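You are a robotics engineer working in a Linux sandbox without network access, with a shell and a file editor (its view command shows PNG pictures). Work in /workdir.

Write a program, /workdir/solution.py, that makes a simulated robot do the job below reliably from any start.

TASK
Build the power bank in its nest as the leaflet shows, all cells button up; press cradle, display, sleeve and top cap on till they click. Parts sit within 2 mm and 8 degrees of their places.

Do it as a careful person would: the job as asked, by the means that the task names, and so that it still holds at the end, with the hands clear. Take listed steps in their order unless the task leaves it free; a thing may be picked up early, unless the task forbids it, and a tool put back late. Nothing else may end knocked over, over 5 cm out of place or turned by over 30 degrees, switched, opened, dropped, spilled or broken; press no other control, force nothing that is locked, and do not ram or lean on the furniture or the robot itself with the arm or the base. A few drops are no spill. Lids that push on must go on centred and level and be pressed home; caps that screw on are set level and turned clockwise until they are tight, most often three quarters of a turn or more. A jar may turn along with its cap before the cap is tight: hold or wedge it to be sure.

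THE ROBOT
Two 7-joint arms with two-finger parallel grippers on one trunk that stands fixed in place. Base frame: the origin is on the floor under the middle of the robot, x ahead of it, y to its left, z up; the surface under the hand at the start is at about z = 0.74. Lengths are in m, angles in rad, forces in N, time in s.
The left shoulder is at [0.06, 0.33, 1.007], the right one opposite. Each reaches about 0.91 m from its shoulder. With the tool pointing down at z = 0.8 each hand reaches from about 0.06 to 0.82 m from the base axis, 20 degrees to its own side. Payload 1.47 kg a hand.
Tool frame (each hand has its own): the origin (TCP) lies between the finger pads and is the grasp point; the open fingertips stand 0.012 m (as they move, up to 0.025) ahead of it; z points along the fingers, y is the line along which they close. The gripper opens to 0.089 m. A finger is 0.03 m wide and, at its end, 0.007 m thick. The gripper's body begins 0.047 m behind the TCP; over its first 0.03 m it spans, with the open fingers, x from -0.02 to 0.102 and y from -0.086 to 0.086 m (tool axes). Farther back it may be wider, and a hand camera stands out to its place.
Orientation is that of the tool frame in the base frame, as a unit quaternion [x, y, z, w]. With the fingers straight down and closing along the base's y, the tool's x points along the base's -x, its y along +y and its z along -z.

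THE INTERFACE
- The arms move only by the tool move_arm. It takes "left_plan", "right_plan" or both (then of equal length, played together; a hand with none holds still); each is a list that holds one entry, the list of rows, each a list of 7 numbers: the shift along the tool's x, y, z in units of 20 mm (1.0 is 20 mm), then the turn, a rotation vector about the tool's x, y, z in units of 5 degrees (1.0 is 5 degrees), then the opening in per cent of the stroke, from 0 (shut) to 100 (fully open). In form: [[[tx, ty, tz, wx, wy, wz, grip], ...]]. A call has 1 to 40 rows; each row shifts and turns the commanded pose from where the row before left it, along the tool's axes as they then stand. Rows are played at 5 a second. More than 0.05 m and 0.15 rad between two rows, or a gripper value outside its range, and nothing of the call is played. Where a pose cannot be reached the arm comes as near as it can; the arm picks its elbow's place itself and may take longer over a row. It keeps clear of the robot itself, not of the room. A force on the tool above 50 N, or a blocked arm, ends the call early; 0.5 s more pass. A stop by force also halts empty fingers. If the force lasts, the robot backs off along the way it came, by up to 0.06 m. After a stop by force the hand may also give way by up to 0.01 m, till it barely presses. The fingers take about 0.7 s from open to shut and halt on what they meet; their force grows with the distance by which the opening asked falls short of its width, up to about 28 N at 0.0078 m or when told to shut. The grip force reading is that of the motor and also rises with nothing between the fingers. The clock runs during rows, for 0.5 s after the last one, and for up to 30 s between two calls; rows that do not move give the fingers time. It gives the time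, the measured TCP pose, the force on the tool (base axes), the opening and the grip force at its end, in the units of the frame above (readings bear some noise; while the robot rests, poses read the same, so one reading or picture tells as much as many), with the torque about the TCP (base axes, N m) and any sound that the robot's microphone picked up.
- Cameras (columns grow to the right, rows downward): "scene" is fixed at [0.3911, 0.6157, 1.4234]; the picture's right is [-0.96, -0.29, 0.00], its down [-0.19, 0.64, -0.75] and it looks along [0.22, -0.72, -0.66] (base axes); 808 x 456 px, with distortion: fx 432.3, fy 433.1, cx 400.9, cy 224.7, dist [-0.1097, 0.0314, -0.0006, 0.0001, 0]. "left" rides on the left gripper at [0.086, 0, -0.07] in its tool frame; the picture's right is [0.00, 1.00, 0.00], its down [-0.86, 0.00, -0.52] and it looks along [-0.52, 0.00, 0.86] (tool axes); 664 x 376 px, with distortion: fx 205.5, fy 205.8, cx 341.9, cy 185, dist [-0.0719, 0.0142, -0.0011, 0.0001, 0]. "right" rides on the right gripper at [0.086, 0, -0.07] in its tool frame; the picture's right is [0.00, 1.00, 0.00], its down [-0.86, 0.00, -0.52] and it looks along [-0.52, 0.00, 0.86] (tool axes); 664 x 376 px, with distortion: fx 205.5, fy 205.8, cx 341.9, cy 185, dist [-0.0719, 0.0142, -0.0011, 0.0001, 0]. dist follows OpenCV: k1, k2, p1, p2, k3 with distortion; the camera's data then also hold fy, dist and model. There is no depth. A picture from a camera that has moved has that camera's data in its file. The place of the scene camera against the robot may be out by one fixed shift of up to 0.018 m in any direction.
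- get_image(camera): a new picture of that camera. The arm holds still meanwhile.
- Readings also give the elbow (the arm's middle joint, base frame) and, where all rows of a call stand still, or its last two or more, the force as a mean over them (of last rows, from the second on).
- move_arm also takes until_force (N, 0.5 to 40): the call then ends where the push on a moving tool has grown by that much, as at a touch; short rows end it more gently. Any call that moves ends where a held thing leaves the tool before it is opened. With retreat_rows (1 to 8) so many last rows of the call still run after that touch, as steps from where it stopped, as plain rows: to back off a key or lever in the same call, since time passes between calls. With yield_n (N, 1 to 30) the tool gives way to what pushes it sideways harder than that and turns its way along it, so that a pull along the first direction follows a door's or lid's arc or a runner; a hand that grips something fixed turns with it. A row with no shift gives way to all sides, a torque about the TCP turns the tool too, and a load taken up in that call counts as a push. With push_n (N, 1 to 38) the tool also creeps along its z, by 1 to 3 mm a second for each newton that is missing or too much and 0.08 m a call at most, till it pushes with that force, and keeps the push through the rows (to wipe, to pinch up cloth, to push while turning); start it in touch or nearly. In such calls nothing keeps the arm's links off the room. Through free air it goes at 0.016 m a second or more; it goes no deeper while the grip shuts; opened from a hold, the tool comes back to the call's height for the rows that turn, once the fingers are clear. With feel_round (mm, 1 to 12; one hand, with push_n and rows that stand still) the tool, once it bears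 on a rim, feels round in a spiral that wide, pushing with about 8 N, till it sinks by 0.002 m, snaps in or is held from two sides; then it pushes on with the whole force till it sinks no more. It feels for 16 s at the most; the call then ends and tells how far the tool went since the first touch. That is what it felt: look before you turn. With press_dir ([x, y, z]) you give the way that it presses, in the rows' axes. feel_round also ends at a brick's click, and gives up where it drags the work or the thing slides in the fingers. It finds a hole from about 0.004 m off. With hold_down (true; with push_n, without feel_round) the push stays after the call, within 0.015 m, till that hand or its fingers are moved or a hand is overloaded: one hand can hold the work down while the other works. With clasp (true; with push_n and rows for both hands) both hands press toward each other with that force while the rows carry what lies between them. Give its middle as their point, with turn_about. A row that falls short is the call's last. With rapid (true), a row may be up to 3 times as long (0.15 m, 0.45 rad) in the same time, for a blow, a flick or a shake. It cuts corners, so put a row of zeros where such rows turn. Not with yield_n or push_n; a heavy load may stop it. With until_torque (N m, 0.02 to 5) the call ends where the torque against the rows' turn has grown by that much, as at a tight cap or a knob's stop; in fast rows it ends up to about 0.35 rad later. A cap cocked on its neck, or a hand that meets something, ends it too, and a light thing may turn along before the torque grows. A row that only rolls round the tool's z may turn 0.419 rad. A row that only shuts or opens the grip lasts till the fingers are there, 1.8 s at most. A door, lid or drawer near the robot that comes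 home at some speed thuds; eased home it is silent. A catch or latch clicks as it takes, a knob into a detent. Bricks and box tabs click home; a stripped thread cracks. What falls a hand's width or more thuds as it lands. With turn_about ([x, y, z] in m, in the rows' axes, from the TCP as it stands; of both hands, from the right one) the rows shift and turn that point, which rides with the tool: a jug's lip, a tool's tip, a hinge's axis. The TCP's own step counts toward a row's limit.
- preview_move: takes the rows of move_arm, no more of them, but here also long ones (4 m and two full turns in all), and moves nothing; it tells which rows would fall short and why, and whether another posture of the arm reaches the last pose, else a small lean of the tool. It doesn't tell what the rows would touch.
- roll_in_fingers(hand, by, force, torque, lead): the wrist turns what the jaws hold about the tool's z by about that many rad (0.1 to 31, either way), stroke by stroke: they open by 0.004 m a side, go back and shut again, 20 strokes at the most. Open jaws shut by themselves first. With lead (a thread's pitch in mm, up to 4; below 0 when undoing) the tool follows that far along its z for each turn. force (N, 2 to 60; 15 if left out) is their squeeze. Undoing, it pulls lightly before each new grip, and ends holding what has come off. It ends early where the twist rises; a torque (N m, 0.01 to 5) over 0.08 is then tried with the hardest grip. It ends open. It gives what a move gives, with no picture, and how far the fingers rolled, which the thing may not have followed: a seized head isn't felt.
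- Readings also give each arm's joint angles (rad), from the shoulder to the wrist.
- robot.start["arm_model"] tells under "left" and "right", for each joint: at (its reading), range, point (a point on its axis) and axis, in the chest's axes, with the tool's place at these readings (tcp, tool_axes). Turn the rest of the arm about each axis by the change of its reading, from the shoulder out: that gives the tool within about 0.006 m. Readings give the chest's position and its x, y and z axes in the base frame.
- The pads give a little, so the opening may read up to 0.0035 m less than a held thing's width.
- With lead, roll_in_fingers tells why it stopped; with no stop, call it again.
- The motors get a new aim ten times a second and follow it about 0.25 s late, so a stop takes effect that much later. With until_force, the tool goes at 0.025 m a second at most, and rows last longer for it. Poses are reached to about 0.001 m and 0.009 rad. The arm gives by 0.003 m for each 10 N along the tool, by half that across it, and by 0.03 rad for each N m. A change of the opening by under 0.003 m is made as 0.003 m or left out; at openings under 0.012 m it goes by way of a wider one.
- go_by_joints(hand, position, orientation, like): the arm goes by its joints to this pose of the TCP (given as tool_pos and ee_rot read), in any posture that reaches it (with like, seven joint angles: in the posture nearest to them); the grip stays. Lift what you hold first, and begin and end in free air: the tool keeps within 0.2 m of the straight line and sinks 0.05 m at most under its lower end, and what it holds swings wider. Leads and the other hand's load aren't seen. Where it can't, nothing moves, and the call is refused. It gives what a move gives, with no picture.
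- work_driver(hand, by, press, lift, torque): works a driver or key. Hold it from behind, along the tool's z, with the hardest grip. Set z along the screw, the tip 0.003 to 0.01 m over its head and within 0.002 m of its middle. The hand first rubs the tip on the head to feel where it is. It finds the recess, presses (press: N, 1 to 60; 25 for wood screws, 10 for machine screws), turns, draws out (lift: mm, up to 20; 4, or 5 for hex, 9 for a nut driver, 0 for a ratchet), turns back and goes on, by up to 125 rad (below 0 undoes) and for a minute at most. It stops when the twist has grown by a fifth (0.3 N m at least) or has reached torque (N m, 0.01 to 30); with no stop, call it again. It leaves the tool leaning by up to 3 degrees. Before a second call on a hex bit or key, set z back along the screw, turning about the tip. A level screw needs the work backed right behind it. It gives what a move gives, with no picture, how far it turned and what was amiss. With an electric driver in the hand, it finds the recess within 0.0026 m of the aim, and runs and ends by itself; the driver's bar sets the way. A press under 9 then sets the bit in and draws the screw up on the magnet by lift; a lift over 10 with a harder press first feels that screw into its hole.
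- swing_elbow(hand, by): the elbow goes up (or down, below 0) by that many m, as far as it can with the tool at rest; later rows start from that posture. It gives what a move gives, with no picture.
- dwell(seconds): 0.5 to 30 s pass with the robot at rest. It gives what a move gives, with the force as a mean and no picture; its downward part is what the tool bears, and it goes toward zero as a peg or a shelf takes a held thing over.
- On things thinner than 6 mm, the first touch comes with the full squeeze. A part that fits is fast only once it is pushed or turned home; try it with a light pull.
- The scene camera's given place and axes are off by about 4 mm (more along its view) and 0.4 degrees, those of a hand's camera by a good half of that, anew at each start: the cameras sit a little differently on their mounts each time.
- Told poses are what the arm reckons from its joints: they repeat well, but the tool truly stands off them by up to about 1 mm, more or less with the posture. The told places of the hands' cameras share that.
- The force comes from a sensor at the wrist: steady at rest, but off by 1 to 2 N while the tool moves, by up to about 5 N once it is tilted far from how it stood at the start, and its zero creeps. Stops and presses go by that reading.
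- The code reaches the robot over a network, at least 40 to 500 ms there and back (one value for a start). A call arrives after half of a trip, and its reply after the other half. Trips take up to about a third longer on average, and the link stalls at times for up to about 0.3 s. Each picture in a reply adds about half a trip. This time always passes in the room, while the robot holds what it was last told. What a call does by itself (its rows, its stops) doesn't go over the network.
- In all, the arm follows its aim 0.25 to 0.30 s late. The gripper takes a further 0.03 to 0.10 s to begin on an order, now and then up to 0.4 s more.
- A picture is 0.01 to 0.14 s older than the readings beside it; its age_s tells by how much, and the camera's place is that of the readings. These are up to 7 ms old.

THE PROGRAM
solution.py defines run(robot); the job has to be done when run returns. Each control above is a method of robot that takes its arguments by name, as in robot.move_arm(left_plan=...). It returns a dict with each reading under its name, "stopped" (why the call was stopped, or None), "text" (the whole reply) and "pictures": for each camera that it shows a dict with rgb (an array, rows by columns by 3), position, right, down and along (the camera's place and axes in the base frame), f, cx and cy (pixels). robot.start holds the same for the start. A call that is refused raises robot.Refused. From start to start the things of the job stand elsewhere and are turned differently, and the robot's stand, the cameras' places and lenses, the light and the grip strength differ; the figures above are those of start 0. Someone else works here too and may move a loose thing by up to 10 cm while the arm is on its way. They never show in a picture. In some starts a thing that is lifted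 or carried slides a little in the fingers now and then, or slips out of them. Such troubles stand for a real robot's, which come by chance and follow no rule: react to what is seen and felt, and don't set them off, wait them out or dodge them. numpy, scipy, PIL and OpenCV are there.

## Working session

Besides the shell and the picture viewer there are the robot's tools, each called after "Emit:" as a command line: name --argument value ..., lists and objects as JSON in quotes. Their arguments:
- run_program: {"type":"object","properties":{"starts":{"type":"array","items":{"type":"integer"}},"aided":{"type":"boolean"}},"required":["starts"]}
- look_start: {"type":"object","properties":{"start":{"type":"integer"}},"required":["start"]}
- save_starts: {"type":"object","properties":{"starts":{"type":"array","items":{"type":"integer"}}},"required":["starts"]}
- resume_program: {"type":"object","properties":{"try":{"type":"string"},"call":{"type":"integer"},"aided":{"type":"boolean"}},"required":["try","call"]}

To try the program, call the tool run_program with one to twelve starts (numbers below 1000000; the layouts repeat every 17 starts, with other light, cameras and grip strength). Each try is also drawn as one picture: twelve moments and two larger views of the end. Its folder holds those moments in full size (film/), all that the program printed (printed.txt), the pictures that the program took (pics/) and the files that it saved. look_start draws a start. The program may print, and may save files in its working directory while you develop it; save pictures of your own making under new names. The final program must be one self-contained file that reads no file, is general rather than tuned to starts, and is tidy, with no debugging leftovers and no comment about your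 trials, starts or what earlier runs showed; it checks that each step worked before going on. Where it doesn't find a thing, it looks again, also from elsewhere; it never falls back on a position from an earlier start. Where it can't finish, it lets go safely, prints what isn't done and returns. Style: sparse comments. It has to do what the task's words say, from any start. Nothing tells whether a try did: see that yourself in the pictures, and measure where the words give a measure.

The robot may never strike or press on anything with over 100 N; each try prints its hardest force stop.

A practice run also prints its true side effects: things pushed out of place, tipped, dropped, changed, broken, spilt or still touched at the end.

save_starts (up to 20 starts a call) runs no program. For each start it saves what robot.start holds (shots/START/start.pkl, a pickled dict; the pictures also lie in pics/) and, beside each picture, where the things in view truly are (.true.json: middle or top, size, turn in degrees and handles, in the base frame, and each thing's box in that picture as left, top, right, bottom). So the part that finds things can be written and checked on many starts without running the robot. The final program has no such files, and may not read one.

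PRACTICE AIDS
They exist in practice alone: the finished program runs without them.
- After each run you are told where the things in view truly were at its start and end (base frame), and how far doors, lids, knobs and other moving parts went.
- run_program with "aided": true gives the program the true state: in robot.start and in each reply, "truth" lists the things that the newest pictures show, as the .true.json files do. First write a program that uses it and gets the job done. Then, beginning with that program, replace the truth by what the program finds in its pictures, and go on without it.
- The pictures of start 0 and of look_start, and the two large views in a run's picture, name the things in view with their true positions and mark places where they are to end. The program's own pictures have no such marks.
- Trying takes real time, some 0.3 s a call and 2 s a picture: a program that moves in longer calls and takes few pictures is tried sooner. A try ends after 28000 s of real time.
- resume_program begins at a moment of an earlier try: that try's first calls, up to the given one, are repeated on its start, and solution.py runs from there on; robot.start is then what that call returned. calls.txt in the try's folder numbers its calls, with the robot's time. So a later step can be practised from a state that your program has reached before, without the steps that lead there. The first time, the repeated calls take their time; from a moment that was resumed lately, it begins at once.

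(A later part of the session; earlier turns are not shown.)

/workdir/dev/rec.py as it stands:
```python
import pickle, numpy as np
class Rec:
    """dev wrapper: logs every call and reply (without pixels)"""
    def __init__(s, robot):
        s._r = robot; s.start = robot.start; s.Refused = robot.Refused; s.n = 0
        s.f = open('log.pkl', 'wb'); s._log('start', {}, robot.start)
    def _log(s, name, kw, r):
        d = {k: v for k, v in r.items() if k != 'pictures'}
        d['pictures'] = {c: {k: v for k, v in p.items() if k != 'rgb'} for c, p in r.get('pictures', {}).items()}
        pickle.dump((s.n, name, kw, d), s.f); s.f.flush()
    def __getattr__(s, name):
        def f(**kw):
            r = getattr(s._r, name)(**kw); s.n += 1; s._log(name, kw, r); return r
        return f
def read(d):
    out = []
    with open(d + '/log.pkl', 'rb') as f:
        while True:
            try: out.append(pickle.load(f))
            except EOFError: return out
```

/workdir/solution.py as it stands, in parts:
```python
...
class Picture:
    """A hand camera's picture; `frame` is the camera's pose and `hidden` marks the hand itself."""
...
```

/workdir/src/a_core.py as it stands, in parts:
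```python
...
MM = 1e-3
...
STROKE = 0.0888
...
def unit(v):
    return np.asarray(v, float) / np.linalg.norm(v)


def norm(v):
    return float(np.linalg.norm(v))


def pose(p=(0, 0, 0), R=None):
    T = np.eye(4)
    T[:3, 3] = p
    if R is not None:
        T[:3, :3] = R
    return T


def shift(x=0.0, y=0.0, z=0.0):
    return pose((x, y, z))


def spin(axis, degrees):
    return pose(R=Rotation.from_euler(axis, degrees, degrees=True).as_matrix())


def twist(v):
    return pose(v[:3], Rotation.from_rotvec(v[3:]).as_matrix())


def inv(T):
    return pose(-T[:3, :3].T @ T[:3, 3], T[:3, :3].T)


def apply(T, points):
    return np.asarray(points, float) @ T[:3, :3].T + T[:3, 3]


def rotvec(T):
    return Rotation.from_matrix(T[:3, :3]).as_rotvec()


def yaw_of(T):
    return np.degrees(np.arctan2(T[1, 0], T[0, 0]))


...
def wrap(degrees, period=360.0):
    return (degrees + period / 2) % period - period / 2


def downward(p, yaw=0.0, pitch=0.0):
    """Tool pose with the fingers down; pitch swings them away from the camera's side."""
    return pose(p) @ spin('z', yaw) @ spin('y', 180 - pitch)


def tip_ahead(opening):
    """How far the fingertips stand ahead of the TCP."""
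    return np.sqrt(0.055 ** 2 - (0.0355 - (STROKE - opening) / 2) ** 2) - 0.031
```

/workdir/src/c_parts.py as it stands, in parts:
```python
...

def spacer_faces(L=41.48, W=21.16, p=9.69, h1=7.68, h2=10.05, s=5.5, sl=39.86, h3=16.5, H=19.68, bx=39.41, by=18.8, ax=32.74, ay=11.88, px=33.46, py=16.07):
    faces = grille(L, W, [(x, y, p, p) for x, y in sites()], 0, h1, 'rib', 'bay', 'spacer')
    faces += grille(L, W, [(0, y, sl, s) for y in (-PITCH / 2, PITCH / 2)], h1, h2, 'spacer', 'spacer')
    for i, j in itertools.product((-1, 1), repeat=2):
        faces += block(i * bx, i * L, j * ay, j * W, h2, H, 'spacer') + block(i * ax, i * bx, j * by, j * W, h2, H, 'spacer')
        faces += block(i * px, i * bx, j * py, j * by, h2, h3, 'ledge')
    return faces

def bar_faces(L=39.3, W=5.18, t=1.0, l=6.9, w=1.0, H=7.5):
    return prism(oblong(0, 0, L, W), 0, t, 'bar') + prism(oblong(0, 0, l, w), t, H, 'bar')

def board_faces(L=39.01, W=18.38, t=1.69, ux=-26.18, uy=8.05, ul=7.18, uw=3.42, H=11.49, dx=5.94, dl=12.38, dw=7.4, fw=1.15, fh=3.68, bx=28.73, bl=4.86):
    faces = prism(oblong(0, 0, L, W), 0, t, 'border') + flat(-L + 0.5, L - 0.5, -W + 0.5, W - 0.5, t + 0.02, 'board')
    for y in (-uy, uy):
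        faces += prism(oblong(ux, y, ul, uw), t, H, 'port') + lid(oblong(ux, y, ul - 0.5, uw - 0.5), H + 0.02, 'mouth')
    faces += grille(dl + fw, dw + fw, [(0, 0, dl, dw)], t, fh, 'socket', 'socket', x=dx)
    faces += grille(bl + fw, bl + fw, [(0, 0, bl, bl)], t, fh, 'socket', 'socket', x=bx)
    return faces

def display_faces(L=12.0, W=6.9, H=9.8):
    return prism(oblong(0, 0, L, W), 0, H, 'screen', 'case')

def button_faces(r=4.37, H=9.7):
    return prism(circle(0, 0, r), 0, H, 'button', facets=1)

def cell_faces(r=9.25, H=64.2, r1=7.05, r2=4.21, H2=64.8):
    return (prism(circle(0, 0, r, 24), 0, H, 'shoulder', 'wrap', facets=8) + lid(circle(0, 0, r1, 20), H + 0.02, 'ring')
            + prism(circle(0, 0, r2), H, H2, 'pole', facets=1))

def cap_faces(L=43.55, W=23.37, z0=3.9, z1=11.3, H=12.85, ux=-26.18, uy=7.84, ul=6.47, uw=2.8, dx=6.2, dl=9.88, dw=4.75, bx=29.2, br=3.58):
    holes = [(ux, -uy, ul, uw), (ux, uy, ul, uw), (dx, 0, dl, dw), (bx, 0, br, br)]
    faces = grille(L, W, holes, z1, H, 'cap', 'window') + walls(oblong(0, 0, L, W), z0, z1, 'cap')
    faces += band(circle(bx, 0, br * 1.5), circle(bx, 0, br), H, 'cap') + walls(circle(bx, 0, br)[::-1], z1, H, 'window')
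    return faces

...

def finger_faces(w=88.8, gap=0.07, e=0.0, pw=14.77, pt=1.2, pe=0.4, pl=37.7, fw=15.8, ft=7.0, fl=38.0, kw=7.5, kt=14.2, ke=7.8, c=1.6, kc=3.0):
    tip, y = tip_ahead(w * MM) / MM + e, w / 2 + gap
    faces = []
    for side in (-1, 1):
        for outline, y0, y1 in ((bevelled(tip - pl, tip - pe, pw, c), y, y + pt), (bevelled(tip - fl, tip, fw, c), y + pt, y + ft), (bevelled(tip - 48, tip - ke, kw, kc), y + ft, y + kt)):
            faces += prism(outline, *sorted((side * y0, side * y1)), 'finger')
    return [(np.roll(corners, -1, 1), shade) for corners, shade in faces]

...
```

```bash
cd /workdir; cp src/c_parts.py dev/param_parts.py
python3 - <<'EOF'
import re
s=open('/workdir/src/a_core.py').read()
s=s.replace("** 2) - 0.030","** 2) - 0.031")
open('/workdir/src/a_core.py','w').write(s)
s=open('/workdir/src/c_parts.py').read()
def setd(fn,txt):
    global s
    s=re.sub(r'def %s\(.*?\):'%fn,'def %s(%s):'%(fn,txt),s,1)
setd('spacer_faces','L=41.48, W=21.16, p=9.69, h1=7.68, h2=10.05, s=5.5, sl=39.86, h3=16.5, H=19.68, bx=39.41, by=18.8, ax=32.74, ay=11.88, px=33.46, py=16.07')
setd('board_faces','L=39.01, W=18.38, t=1.69, ux=-26.18, uy=8.05, ul=7.18, uw=3.42, H=11.49, dx=5.94, dl=12.38, dw=7.4, fw=1.15, fh=3.68, bx=28.73, bl=4.86')
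setd('bar_faces','L=39.3, W=5.18, t=1.0, l=6.9, w=1.0, H=7.5')
setd('display_faces','L=12.0, W=6.9, H=9.8')
setd('button_faces','r=4.37, H=9.7')
setd('cap_faces','L=43.55, W=23.37, z0=3.9, z1=11.3, H=12.85, ux=-26.18, uy=7.84, ul=6.47, uw=2.8, dx=6.2, dl=9.88, dw=4.75, bx=29.2, br=3.58')
setd('cell_faces','r=9.25, H=64.2, r1=7.05, r2=4.21, H2=64.8')
setd('finger_faces','w=88.8, gap=0.07, e=0.0, pw=14.77, pt=1.2, pe=0.4, pl=37.7, fw=15.8, ft=7.0, fl=38.0, kw=7.5, kt=14.2, ke=7.8, c=1.6, kc=3.0')
open('/workdir/src/c_parts.py','w').write(s)
EOF
cat > src/e_arm.py <<'EOF'


# ---------------------------------------------------------------- one arm

CAMERA = shift(0.086, 0, -0.07) @ spin('y', -31.13) @ spin('z', 90)


class Chain:
    """An arm's kinematics, solved with the elbow straight above the line from shoulder to wrist."""

    def __init__(self, start, hand):
        model = start['arm_model'][hand]
        chest = pose(start['chest position'], np.array(start['chest axes']).T)
        self.zero, self.limits = np.array(model['at']), np.array(model['range'])
        self.points = apply(chest, model['point'])
        self.axes = np.array([unit(chest[:3, :3] @ axis) for axis in model['axis']])
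        self.tool = chest @ pose(model['tcp'], np.array(model['tool_axes']).T)
        self.shoulder = self.points[0]

    def forward(self, joints):
        turns = Rotation.from_rotvec(self.axes * (joints - self.zero)[:, None]).as_matrix()
        T, points, axes = np.eye(4), [], []
        for turn, point, axis in zip(turns, self.points, self.axes):
            points.append(T[:3, :3] @ point + T[:3, 3])
            axes.append(T[:3, :3] @ axis)
            T = T @ pose(point - turn @ point, turn)
        return T @ self.tool, np.array(points), np.array(axes)

    def solve(self, T):
        """Joint angles for this tool pose, or None if it is not comfortably in reach."""
        wrist = T[:3, 3] - 0.247 * T[:3, 2] - self.shoulder
        if not 0.2 < norm(wrist) < 0.725:
            return None
        joints = np.array([np.arctan2(wrist[1], wrist[0]) * np.sign(self.axes[0, 2]), 0.2, 0, 1.9, 0, 1.1, 0])
        now, _, axes = self.forward(joints)
        joints[6] = np.radians(yaw_of(inv(now) @ T)) * np.sign(axes[6] @ now[:3, 2])
        free = [0, 1, 3, 4, 5, 6]
        for _ in range(30):
            now, points, axes = self.forward(joints)
            error = np.r_[T[:3, 3] - now[:3, 3], 0.3 * rotvec(T @ inv(now))]
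            if norm(error) < 2e-4:
                joints[6] = wrap(joints[6], 2 * np.pi)
                inside = (joints > self.limits[:, 0] + 0.2).all() and (joints < self.limits[:, 1] - 0.2).all()
                easy = norm(points[5] - self.shoulder) < 0.640 and abs(joints[4]) < 2.2 and joints[5] > 0.15
                return joints if inside and easy else None
            jacobian = np.vstack([np.cross(axes, now[:3, 3] - points).T, 0.3 * axes.T])[:, free]
            step = jacobian.T @ np.linalg.solve(jacobian @ jacobian.T + 5e-5 * np.eye(6), error)
            joints[free] += step * min(1, 0.5 / np.abs(step).max())
        return None


class Arm:
    def __init__(self, robot, hand):
        self.robot, self.hand = robot, hand
        self.side = 1 if hand == 'left' else -1
        self.chain = Chain(robot.start, hand)
        self.mount = CAMERA.copy()
        self.clicks = 0
        self.read(robot.start)
        self.aim, self.jaws = self.T.copy(), self.opening

    def read(self, reply):
        hand = self.hand
        self.T = pose(reply[hand + '_tool_pos'], Rotation.from_quat(reply[hand + '_ee_rot']).as_matrix())
        self.joints = np.array(reply[hand + '_joint angles'])
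        self.force = np.array(reply[hand + '_contact_force'])
        self.opening = reply[hand + '_opening']
        self.stopped, self.text = reply['stopped'] or '', reply['text']
        self.clicks += self.text.count('click')

    def play(self, poses, jaws=None, **options):
        """One call of move_arm through these poses; keeps track of the pose that the robot aims at."""
        self.jaws = self.jaws if jaws is None else float(np.clip(jaws, 0, STROKE))
        steps = [inv(a) @ b for a, b in zip([self.aim] + poses, poses)]
        rows = [[*(s[:3, 3] / 0.02).tolist(), *(rotvec(s) / np.radians(5)).tolist(), 100 * self.jaws / STROKE]
                for s in steps]
        self.read(self.robot.move_arm(**{self.hand + '_plan': [rows]}, **options))
        way, self.aim = poses[-1][:3, 3] - self.aim[:3, 3], poses[-1].copy()
        lag = inv(self.aim) @ self.T
        if "row's line" in self.stopped and norm(way) > 1e-5 and norm(rotvec(lag)) < 0.02:
            self.aim[:3, 3] += unit(way) * (unit(way) @ (self.T[:3, 3] - self.aim[:3, 3]))
        elif self.stopped or 'push_n' in options or norm(lag[:3, 3]) > 4 * MM or norm(rotvec(lag)) > 0.03:
            self.aim = self.T.copy()

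    def line(self, T, stride=0.03, swing=0.12, start=None):
        start = self.aim if start is None else start
        way, turn = T[:3, 3] - start[:3, 3], rotvec(inv(start) @ T)
        n = max(1, int(np.ceil(max(norm(way) / stride, norm(turn) / swing))))
        return [pose(way * i / n) @ start @ twist(np.r_[0, 0, 0, turn * i / n]) for i in range(1, n + 1)]

    def move(self, T, jaws=None, stride=0.03, rest=0, **options):
        poses = self.line(T, stride) + [T] * rest
        for i in range(0, len(poses), 40):
            self.play(poses[i:i + 40], jaws, **options)
            if self.stopped:
                break
        return not self.stopped

    def grip(self, jaws):
        self.play([self.aim] * 2, jaws)

    def raise_elbow(self):
        """Swings a drifting elbow back over the arm, away from the wall at the robot's side."""
        joints = self.chain.solve(self.T)
        if joints is None:
            joints = self.joints * [1, 1, 0, 1, 0, 1, 1] + [self.joints[2], 0, 0, 0, 0, 0, 0]
        self.by_joints(self.aim, joints)

    def by_joints(self, T, joints):
        try:
            self.read(self.robot.go_by_joints(hand=self.hand, position=T[:3, 3].tolist(), like=joints.tolist(),
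                                              orientation=Rotation.from_matrix(T[:3, :3]).as_quat().tolist()))
        except self.robot.Refused:
            return False
        self.aim = T.copy() if norm(T[:3, 3] - self.T[:3, 3]) < 2 * MM and not self.stopped else self.T.copy()
        return not self.stopped

    def look(self):
        data = self.robot.get_image(camera=self.hand)['pictures'][self.hand]
        return self.picture(data)

    def picture(self, data):
        axes = Rotation.from_matrix(np.array([data['right'], data['down'], data['along']]).T).as_matrix()
        tool = pose(self.T[:3, 3], axes @ CAMERA[:3, :3].T)
        picture = Picture(data, tool @ self.mount)
        picture.tool, picture.opening = tool, self.opening
        return picture
EOF
cat > dev/hdr.py <<'EOF'

import sys; sys.path.insert(0, '/workdir/dev')
from rec import Rec
np.set_printoptions(precision=4, suppress=True, linewidth=200)
EOF
cat src/*.py dev/hdr.py > solution.py; cat >> solution.py <<'EOF'
def run(robot):
    robot = Rec(robot)
    L, R = Arm(robot, 'left'), Arm(robot, 'right')
    def go(a, T):
        q = a.chain.solve(T)
        if q is None or not a.by_joints(T, q): print('fail', a.hand, T[:3, 3], q, a.stopped)
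    def park(a): go(a, downward([0.33, 0.33 * a.side, 1.0], 100 * a.side))
    plate = [t for t in robot.start['truth'] if t['name'] == 'contact plate'][0]['centre']
    nest = np.array(plate) + [0.075, -0.13, 0]
    park(R)
    for a in (L, R):
        for x, y in ((0.43, 0.32), (0.66, 0.32), (0.66, 0.11), (0.43, 0.11)):
            go(a, downward([x, y * a.side, 0.93], 180)); a.grip(STROKE); a.look()
        for yaw, z, w in ((90, 0.93, 0.06), (270, 0.93, 0.04), (270, 0.85, 0.06), (90, 0.85, STROKE)):
            go(a, downward([nest[0], nest[1], z], yaw * a.side) @ shift(-0.03)); a.grip(w); a.look()
        park(a)
EOF
```

```text
<stdin>:8: DeprecationWarning: 'count' is passed as positional argument
```

Emit:
run_program --starts '[0,1,2,3,4,5,6,7,8]' --aided true

```text
start 0: the program ran to its end; ended at 84 s after 51 calls; force stops 0; side effects: none; picture: runs/006_start0/film.png
truly, at the start (base frame, m): contact plate middle [0.545, 0.095, 0.755], turned -90.0 degrees; lithium cell middle [0.636, -0.116, 0.778], turned -35.0 degrees; lithium cell middle [0.765, -0.083, 0.778], turned 90.0 degrees; lithium cell middle [0.702, -0.06, 0.778], turned 75.0 degrees; lithium cell middle [0.727, -0.321, 0.778], turned -96.0 degrees; lithium cell middle [0.611, -0.195, 0.778], turned 100.0 degrees; lithium cell middle [0.675, -0.224, 0.778], turned -164.0 degrees; lithium cell middle [0.777, -0.048, 0.778], turned -34.0 degrees; lithium cell middle [0.688, -0.343, 0.778], turned 12.0 degrees; cell spacer middle [0.702, 0.056, 0.756], turned 105.0 degrees; contact bar middle [0.535, 0.22, 0.758], turned -90.0 degrees; contact bar middle [0.58, 0.22, 0.758], turned -90.0 degrees; charging board middle [0.65, 0.22, 0.76], turned -90.0 degrees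; power button cap middle [0.786, 0.185, 0.751], turned -137.0 degrees; cell cradle middle [0.62, 0.095, 0.76], turned -90.0 degrees; charge display middle [0.626, 0.318, 0.745], turned 22.0 degrees
truly, at the end (base frame, m): contact plate middle [0.545, 0.095, 0.755], turned -90.0 degrees; lithium cell middle [0.636, -0.116, 0.778], turned -35.0 degrees; lithium cell middle [0.765, -0.083, 0.778], turned 90.0 degrees; lithium cell middle [0.702, -0.06, 0.778], turned 75.0 degrees; lithium cell middle [0.727, -0.321, 0.778], turned -96.0 degrees; lithium cell middle [0.611, -0.195, 0.778], turned 100.0 degrees; lithium cell middle [0.675, -0.224, 0.778], turned -164.0 degrees; lithium cell middle [0.777, -0.048, 0.778], turned -34.0 degrees; lithium cell middle [0.688, -0.343, 0.778], turned 12.0 degrees; cell spacer middle [0.702, 0.056, 0.756], turned 105.0 degrees; contact bar middle [0.535, 0.22, 0.758], turned -90.0 degrees; contact bar middle [0.58, 0.22, 0.758], turned -90.0 degrees; charging board middle [0.65, 0.22, 0.76], turned -90.0 degrees; power button cap middle [0.786, 0.185, 0.751], turned -137.0 degrees; cell cradle middle [0.62, 0.095, 0.76], turned -90.0 degrees; charge display middle [0.626, 0.318, 0.745], turned 22.0 degrees

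start 1: the program ran to its end; ended at 79 s after 51 calls; force stops 0; side effects: none; picture: runs/006_start1/film.png
truly, at the start (base frame, m): contact plate middle [0.495, 0.145, 0.755], turned -90.0 degrees; lithium cell middle [0.621, -0.125, 0.778], turned 166.0 degrees; lithium cell middle [0.732, 0.035, 0.778], turned -177.0 degrees; lithium cell middle [0.568, -0.186, 0.778], turned -28.0 degrees; lithium cell middle [0.73, -0.246, 0.778], turned 179.0 degrees; lithium cell middle [0.729, -0.12, 0.778], turned 6.0 degrees; lithium cell middle [0.621, -0.05, 0.778], turned 30.0 degrees; lithium cell middle [0.61, -0.183, 0.778], turned 137.0 degrees; lithium cell middle [0.685, -0.253, 0.778], turned 20.0 degrees; cell spacer middle [0.671, 0.054, 0.756], turned -60.0 degrees; contact bar middle [0.485, 0.27, 0.758], turned -90.0 degrees; contact bar middle [0.53, 0.27, 0.758], turned -90.0 degrees; charging board middle [0.6, 0.27, 0.76], turned -90.0 degrees; power button cap middle [0.733, 0.192, 0.751], turned 35.0 degrees; cell cradle middle [0.65, 0.159, 0.76], turned 111.0 degrees; charge display middle [0.652, 0.362, 0.749], turned -114.0 degrees
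truly, at the end (base frame, m): contact plate middle [0.495, 0.145, 0.755], turned -90.0 degrees; lithium cell middle [0.621, -0.125, 0.778], turned 166.0 degrees; lithium cell middle [0.732, 0.035, 0.778], turned -177.0 degrees; lithium cell middle [0.73, -0.246, 0.778], turned 179.0 degrees; lithium cell middle [0.729, -0.12, 0.778], turned 6.0 degrees; lithium cell middle [0.621, -0.05, 0.778], turned 30.0 degrees; lithium cell middle [0.685, -0.253, 0.778], turned 20.0 degrees; cell spacer middle [0.671, 0.054, 0.756], turned -60.0 degrees; contact bar middle [0.485, 0.27, 0.758], turned -90.0 degrees; contact bar middle [0.53, 0.27, 0.758], turned -90.0 degrees; charging board middle [0.6, 0.27, 0.76], turned -90.0 degrees; power button cap middle [0.733, 0.192, 0.751], turned 35.0 degrees; cell cradle middle [0.65, 0.159, 0.76], turned 111.0 degrees; charge display middle [0.652, 0.362, 0.749], turned -114.0 degrees; metal sleeve middle [0.505, -0.218, 0.769], turned -68.0 degrees; top cap middle [0.452, -0.1, 0.752], turned -135.0 degrees

start 2: the program ran to its end; ended at 83 s after 51 calls; force stops 0; side effects: none; picture: runs/006_start2/film.png
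truly, at the start (base frame, m): contact plate middle [0.495, 0.145, 0.755], turned -90.0 degrees; lithium cell middle [0.692, -0.018, 0.778], turned 59.0 degrees; lithium cell middle [0.638, -0.025, 0.778], turned -165.0 degrees; lithium cell middle [0.739, 0.033, 0.778], turned 79.0 degrees; lithium cell middle [0.655, -0.304, 0.778], turned 73.0 degrees; lithium cell middle [0.652, 0.022, 0.778], turned -6.0 degrees; lithium cell middle [0.578, -0.098, 0.778], turned -131.0 degrees; lithium cell middle [0.564, -0.142, 0.778], turned -80.0 degrees; lithium cell middle [0.698, -0.239, 0.778], turned -132.0 degrees; cell spacer middle [0.682, 0.112, 0.756], turned -171.0 degrees; contact bar middle [0.485, 0.27, 0.758], turned -90.0 degrees; contact bar middle [0.53, 0.27, 0.758], turned -90.0 degrees; charging board middle [0.6, 0.27, 0.76], turned -90.0 degrees; power button cap middle [0.7, 0.188, 0.751], turned -147.0 degrees; cell cradle middle [0.57, 0.145, 0.76], turned -90.0 degrees; charge display middle [0.555, 0.347, 0.751], turned -56.0 degrees
truly, at the end (base frame, m): contact plate middle [0.495, 0.145, 0.755], turned -90.0 degrees; lithium cell middle [0.692, -0.018, 0.778], turned 59.0 degrees; lithium cell middle [0.638, -0.025, 0.778], turned -165.0 degrees; lithium cell middle [0.739, 0.033, 0.778], turned 79.0 degrees; lithium cell middle [0.655, -0.304, 0.778], turned 73.0 degrees; lithium cell middle [0.652, 0.022, 0.778], turned -6.0 degrees; lithium cell middle [0.578, -0.098, 0.778], turned -131.0 degrees; lithium cell middle [0.564, -0.142, 0.778], turned -80.0 degrees; lithium cell middle [0.698, -0.239, 0.778], turned -132.0 degrees; cell spacer middle [0.682, 0.112, 0.756], turned -171.0 degrees; contact bar middle [0.485, 0.27,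 0.758], turned -90.0 degrees; contact bar middle [0.53, 0.27, 0.758], turned -90.0 degrees; charging board middle [0.6, 0.27, 0.76], turned -90.0 degrees; power button cap middle [0.7, 0.188, 0.751], turned -147.0 degrees; cell cradle middle [0.57, 0.145, 0.76], turned -90.0 degrees; charge display middle [0.555, 0.347, 0.751], turned -56.0 degrees

start 3: the program ran to its end; ended at 92 s after 51 calls; force stops 0; side effects: none; picture: runs/006_start3/film.png
truly, at the start (base frame, m): contact plate middle [0.495, 0.095, 0.755], turned -90.0 degrees; lithium cell middle [0.571, 0.04, 0.778], turned -30.0 degrees; lithium cell middle [0.548, 0.088, 0.778], turned -88.0 degrees; lithium cell middle [0.699, 0.077, 0.778], turned -116.0 degrees; lithium cell middle [0.622, -0.334, 0.778], turned 42.0 degrees; lithium cell middle [0.69, 0.004, 0.778], turned 117.0 degrees; lithium cell middle [0.564, -0.166, 0.778], turned 149.0 degrees; lithium cell middle [0.614, -0.187, 0.778], turned 80.0 degrees; lithium cell middle [0.581, -0.421, 0.749], turned 177.0 degrees; cell spacer middle [0.65, 0.095, 0.756], turned -90.0 degrees; contact bar middle [0.485, 0.22, 0.758], turned -90.0 degrees; contact bar middle [0.53, 0.22, 0.758], turned -90.0 degrees; charging board middle [0.6, 0.22, 0.76], turned -90.0 degrees; power button cap middle [0.723, 0.01, 0.751], turned 55.0 degrees; cell cradle middle [0.68, -0.083, 0.76], turned 179.0 degrees; charge display middle [0.718, 0.318, 0.745], turned 83.0 degrees
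truly, at the end (base frame, m): contact plate middle [0.495, 0.095, 0.755], turned -90.0 degrees; lithium cell middle [0.571, 0.04, 0.778], turned -30.0 degrees; lithium cell middle [0.548, 0.088, 0.778], turned -88.0 degrees; lithium cell middle [0.699, 0.077, 0.778], turned -116.0 degrees; lithium cell middle [0.622, -0.334, 0.778], turned 42.0 degrees; lithium cell middle [0.69, 0.004, 0.778], turned 117.0 degrees; lithium cell middle [0.564, -0.166, 0.778], turned 149.0 degrees; lithium cell middle [0.614, -0.187, 0.778], turned 80.0 degrees; lithium cell middle [0.581, -0.421, 0.749], turned 177.0 degrees; cell spacer middle [0.65, 0.095, 0.756], turned -90.0 degrees; contact bar middle [0.485, 0.22, 0.758], turned -90.0 degrees; contact bar middle [0.53, 0.22, 0.758], turned -90.0 degrees; charging board middle [0.6, 0.22, 0.76], turned -90.0 degrees; power button cap middle [0.723, 0.01, 0.751], turned 55.0 degrees; cell cradle middle [0.68, -0.083, 0.76], turned 179.0 degrees; charge display middle [0.718, 0.318, 0.745], turned 83.0 degrees

start 4: the program ran to its end; ended at 67 s after 49 calls; force stops 0; side effects: none; picture: runs/006_start4/film.png
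truly, at the start (base frame, m): contact plate middle [0.545, 0.045, 0.755], turned -90.0 degrees; lithium cell middle [0.775, -0.095, 0.778], turned 146.0 degrees; lithium cell middle [0.761, -0.001, 0.778], turned -5.0 degrees; lithium cell middle [0.786, -0.193, 0.778], turned -55.0 degrees; lithium cell middle [0.692, -0.359, 0.778], turned 8.0 degrees; lithium cell middle [0.753, -0.134, 0.778], turned 126.0 degrees; lithium cell middle [0.623, -0.222, 0.778], turned 160.0 degrees; lithium cell middle [0.718, -0.127, 0.778], turned 13.0 degrees; lithium cell middle [0.606, -0.321, 0.778], turned -102.0 degrees; cell spacer middle [0.747, 0.129, 0.756], turned -40.0 degrees; contact bar middle [0.535, 0.17, 0.758], turned -90.0 degrees; contact bar middle [0.58, 0.17, 0.758], turned -90.0 degrees; charging board middle [0.65, 0.17, 0.76], turned -90.0 degrees; power button cap middle [0.688, -0.081, 0.751], turned 153.0 degrees; cell cradle middle [0.642, 0.059, 0.76], turned 158.0 degrees; charge display middle [0.646, 0.236, 0.751], turned 112.0 degrees
truly, at the end (base frame, m): contact plate middle [0.545, 0.045, 0.755], turned -90.0 degrees; lithium cell middle [0.775, -0.095, 0.778], turned 146.0 degrees; lithium cell middle [0.761, -0.001, 0.778], turned -5.0 degrees; lithium cell middle [0.786, -0.193, 0.778], turned -55.0 degrees; lithium cell middle [0.692, -0.359, 0.778], turned 8.0 degrees; lithium cell middle [0.753, -0.134, 0.778], turned 126.0 degrees; lithium cell middle [0.623, -0.222, 0.778], turned 160.0 degrees; lithium cell middle [0.718, -0.127, 0.778], turned 13.0 degrees; lithium cell middle [0.606, -0.321, 0.778], turned -102.0 degrees; cell spacer middle [0.747, 0.129, 0.756], turned -40.0 degrees; contact bar middle [0.535, 0.17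, 0.758], turned -90.0 degrees; contact bar middle [0.58, 0.17, 0.758], turned -90.0 degrees; charging board middle [0.65, 0.17, 0.76], turned -90.0 degrees; power button cap middle [0.688, -0.081, 0.751], turned 153.0 degrees; cell cradle middle [0.642, 0.059, 0.76], turned 158.0 degrees; charge display middle [0.646, 0.236, 0.751], turned 112.0 degrees
fail left [ 0.62  -0.115  0.93 ] None 
fail left [ 0.62  -0.115  0.85 ] None

start 5: the program ran to its end; ended at 76 s after 51 calls; force stops 0; side effects: none; picture: runs/006_start5/film.png
truly, at the start (base frame, m): contact plate middle [0.495, 0.145, 0.755], turned -90.0 degrees; lithium cell middle [0.629, 0.067, 0.778], turned -111.0 degrees; lithium cell middle [0.655, 0.01, 0.778], turned 27.0 degrees; lithium cell middle [0.578, -0.192, 0.778], turned 16.0 degrees; lithium cell middle [0.595, -0.284, 0.778], turned 51.0 degrees; lithium cell middle [0.621, -0.038, 0.778], turned -157.0 degrees; lithium cell middle [0.721, 0.029, 0.778], turned 168.0 degrees; lithium cell middle [0.734, -0.133, 0.778], turned -132.0 degrees; lithium cell middle [0.701, -0.251, 0.778], turned -141.0 degrees; cell spacer middle [0.654, 0.119, 0.756], turned -8.0 degrees; contact bar middle [0.485, 0.27, 0.758], turned -90.0 degrees; contact bar middle [0.53, 0.27, 0.758], turned -90.0 degrees; charging board middle [0.6, 0.27, 0.76], turned -90.0 degrees; cell cradle middle [0.57, 0.145, 0.76], turned -90.0 degrees; charge display middle [0.724, 0.284, 0.751], turned 171.0 degrees; metal sleeve middle [0.446, -0.134, 0.769], turned -14.0 degrees
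truly, at the end (base frame, m): contact plate middle [0.495, 0.145, 0.755], turned -90.0 degrees; lithium cell middle [0.629, 0.067, 0.778], turned -111.0 degrees; lithium cell middle [0.655, 0.01, 0.778], turned 27.0 degrees; lithium cell middle [0.578, -0.192, 0.778], turned 16.0 degrees; lithium cell middle [0.595, -0.284, 0.778], turned 51.0 degrees; lithium cell middle [0.621, -0.038, 0.778], turned -157.0 degrees; lithium cell middle [0.721, 0.029, 0.778], turned 168.0 degrees; lithium cell middle [0.734, -0.133, 0.778], turned -132.0 degrees; lithium cell middle [0.701, -0.251, 0.778], turned -141.0 degrees; cell spacer middle [0.654, 0.119, 0.756], turned -8.0 degrees; contact bar middle [0.485, 0.27, 0.758], turned -90.0 degrees; contact bar middle [0.53, 0.27, 0.758], turned -90.0 degrees; charging board middle [0.6, 0.27, 0.76], turned -90.0 degrees; cell cradle middle [0.57, 0.145, 0.76], turned -90.0 degrees; charge display middle [0.724, 0.284, 0.751], turned 171.0 degrees; metal sleeve middle [0.446, -0.134, 0.769], turned -14.0 degrees

start 6: the program ran to its end; ended at 78 s after 51 calls; force stops 0; side effects: none; picture: runs/006_start6/film.png
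truly, at the start (base frame, m): contact plate middle [0.495, 0.195, 0.755], turned -90.0 degrees; lithium cell middle [0.698, 0.216, 0.778], turned -67.0 degrees; lithium cell middle [0.715, 0.063, 0.778], turned -131.0 degrees; lithium cell middle [0.59, -0.033, 0.778], turned 87.0 degrees; lithium cell middle [0.614, -0.232, 0.778], turned -30.0 degrees; lithium cell middle [0.677, 0.022, 0.778], turned 168.0 degrees; lithium cell middle [0.723, -0.009, 0.778], turned -115.0 degrees; lithium cell middle [0.578, -0.08, 0.778], turned 116.0 degrees; lithium cell middle [0.658, -0.255, 0.778], turned 108.0 degrees; cell spacer middle [0.651, 0.136, 0.756], turned 93.0 degrees; contact bar middle [0.485, 0.32, 0.758], turned -90.0 degrees; contact bar middle [0.53, 0.32, 0.758], turned -90.0 degrees; charging board middle [0.6, 0.32, 0.76], turned -90.0 degrees; power button cap middle [0.695, 0.126, 0.751], turned -64.0 degrees; cell cradle middle [0.57, 0.195, 0.76], turned -90.0 degrees; charge display middle [0.651, 0.319, 0.751], turned -166.0 degrees
truly, at the end (base frame, m): contact plate middle [0.495, 0.195, 0.755], turned -90.0 degrees; lithium cell middle [0.698, 0.216, 0.778], turned -67.0 degrees; lithium cell middle [0.715, 0.063, 0.778], turned -131.0 degrees; lithium cell middle [0.59, -0.033, 0.778], turned 87.0 degrees; lithium cell middle [0.614, -0.232, 0.778], turned -30.0 degrees; lithium cell middle [0.677, 0.022, 0.778], turned 168.0 degrees; lithium cell middle [0.723, -0.009, 0.778], turned -115.0 degrees; lithium cell middle [0.578, -0.08, 0.778], turned 116.0 degrees; lithium cell middle [0.658, -0.255, 0.778], turned 108.0 degrees; cell spacer middle [0.651, 0.136, 0.756], turned 93.0 degrees; contact bar middle [0.485, 0.32, 0.758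], turned -90.0 degrees; contact bar middle [0.53, 0.32, 0.758], turned -90.0 degrees; charging board middle [0.6, 0.32, 0.76], turned -90.0 degrees; power button cap middle [0.695, 0.126, 0.751], turned -64.0 degrees; cell cradle middle [0.57, 0.195, 0.76], turned -90.0 degrees; charge display middle [0.651, 0.319, 0.751], turned -166.0 degrees

start 7: the program ran to its end; ended at 78 s after 51 calls; force stops 0; side effects: none; picture: runs/006_start7/film.png
truly, at the start (base frame, m): contact plate middle [0.495, 0.195, 0.755], turned -90.0 degrees; lithium cell middle [0.682, 0.147, 0.778], turned -170.0 degrees; lithium cell middle [0.608, -0.038, 0.778], turned 54.0 degrees; lithium cell middle [0.589, -0.134, 0.778], turned 159.0 degrees; lithium cell middle [0.584, -0.18, 0.778], turned 116.0 degrees; lithium cell middle [0.7, 0.183, 0.778], turned 116.0 degrees; lithium cell middle [0.737, -0.041, 0.778], turned -132.0 degrees; lithium cell middle [0.619, -0.009, 0.778], turned 18.0 degrees; lithium cell middle [0.719, -0.256, 0.778], turned 4.0 degrees; cell spacer middle [0.613, 0.215, 0.756], turned -32.0 degrees; contact bar middle [0.485, 0.32, 0.758], turned -90.0 degrees; contact bar middle [0.53, 0.32, 0.758], turned -90.0 degrees; charging board middle [0.6, 0.32, 0.76], turned -90.0 degrees; power button cap middle [0.617, 0.107, 0.751], turned -55.0 degrees; cell cradle middle [0.696, 0.073, 0.76], turned 7.0 degrees; charge display middle [0.641, 0.4, 0.751], turned -166.0 degrees
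truly, at the end (base frame, m): contact plate middle [0.495, 0.195, 0.755], turned -90.0 degrees; lithium cell middle [0.682, 0.147, 0.778], turned -170.0 degrees; lithium cell middle [0.608, -0.038, 0.778], turned 54.0 degrees; lithium cell middle [0.584, -0.18, 0.778], turned 116.0 degrees; lithium cell middle [0.7, 0.183, 0.778], turned 116.0 degrees; lithium cell middle [0.737, -0.041, 0.778], turned -132.0 degrees; lithium cell middle [0.619, -0.009, 0.778], turned 18.0 degrees; lithium cell middle [0.719, -0.256, 0.778], turned 4.0 degrees; cell spacer middle [0.613, 0.215, 0.756], turned -32.0 degrees; contact bar middle [0.485, 0.32, 0.758], turned -90.0 degrees; contact bar middle [0.53, 0.32, 0.758], turned -90.0 degrees; charging board middle [0.6, 0.32, 0.76], turned -90.0 degrees; power button cap middle [0.617, 0.107, 0.751], turned -55.0 degrees; cell cradle middle [0.696, 0.073, 0.76], turned 7.0 degrees; charge display middle [0.641, 0.4, 0.751], turned -166.0 degrees; metal sleeve middle [0.411, -0.005, 0.767], turned -173.0 degrees

start 8: the program ran to its end; ended at 88 s after 51 calls; force stops 0; side effects: none; picture: runs/006_start8/film.png
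truly, at the start (base frame, m): contact plate middle [0.545, 0.095, 0.755], turned -90.0 degrees; lithium cell middle [0.786, -0.137, 0.778], turned 116.0 degrees; lithium cell middle [0.789, -0.183, 0.778], turned -142.0 degrees; lithium cell middle [0.644, -0.201, 0.778], turned -144.0 degrees; lithium cell middle [0.7, -0.261, 0.778], turned -90.0 degrees; lithium cell middle [0.632, -0.158, 0.778], turned 171.0 degrees; lithium cell middle [0.709, -0.096, 0.778], turned 75.0 degrees; lithium cell middle [0.775, -0.038, 0.778], turned -56.0 degrees; lithium cell middle [0.663, -0.362, 0.778], turned 7.0 degrees; cell spacer middle [0.738, 0.039, 0.756], turned 45.0 degrees; contact bar middle [0.535, 0.22, 0.758], turned -90.0 degrees; contact bar middle [0.58, 0.22, 0.758], turned -90.0 degrees; charging board middle [0.65, 0.22, 0.76], turned -90.0 degrees; power button cap middle [0.646, -0.103, 0.751], turned -88.0 degrees; cell cradle middle [0.644, 0.074, 0.76], turned 70.0 degrees; charge display middle [0.759, 0.29, 0.751], turned 44.0 degrees
truly, at the end (base frame, m): contact plate middle [0.545, 0.095, 0.755], turned -90.0 degrees; lithium cell middle [0.786, -0.137, 0.778], turned 116.0 degrees; lithium cell middle [0.789, -0.183, 0.778], turned -142.0 degrees; lithium cell middle [0.644, -0.201, 0.778], turned -144.0 degrees; lithium cell middle [0.7, -0.261, 0.778], turned -90.0 degrees; lithium cell middle [0.632, -0.158, 0.778], turned 171.0 degrees; lithium cell middle [0.709, -0.096, 0.778], turned 75.0 degrees; lithium cell middle [0.775, -0.038, 0.778], turned -56.0 degrees; lithium cell middle [0.663, -0.362, 0.778], turned 7.0 degrees; cell spacer middle [0.738, 0.039, 0.756], turned 45.0 degrees; contact bar middle [0.535, 0.22, 0.758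], turned -90.0 degrees; contact bar middle [0.58, 0.22, 0.758], turned -90.0 degrees; charging board middle [0.65, 0.22, 0.76], turned -90.0 degrees; power button cap middle [0.646, -0.103, 0.751], turned -88.0 degrees; cell cradle middle [0.644, 0.074, 0.76], turned 70.0 degrees; charge display middle [0.759, 0.29, 0.751], turned 44.0 degrees
```

```bash
ls /workdir/runs
```

```text
002_start1
003_start2
004_start2
005_start2
006_start0
006_start1
006_start2
006_start3
006_start4
006_start5
006_start6
006_start7
006_start8
```

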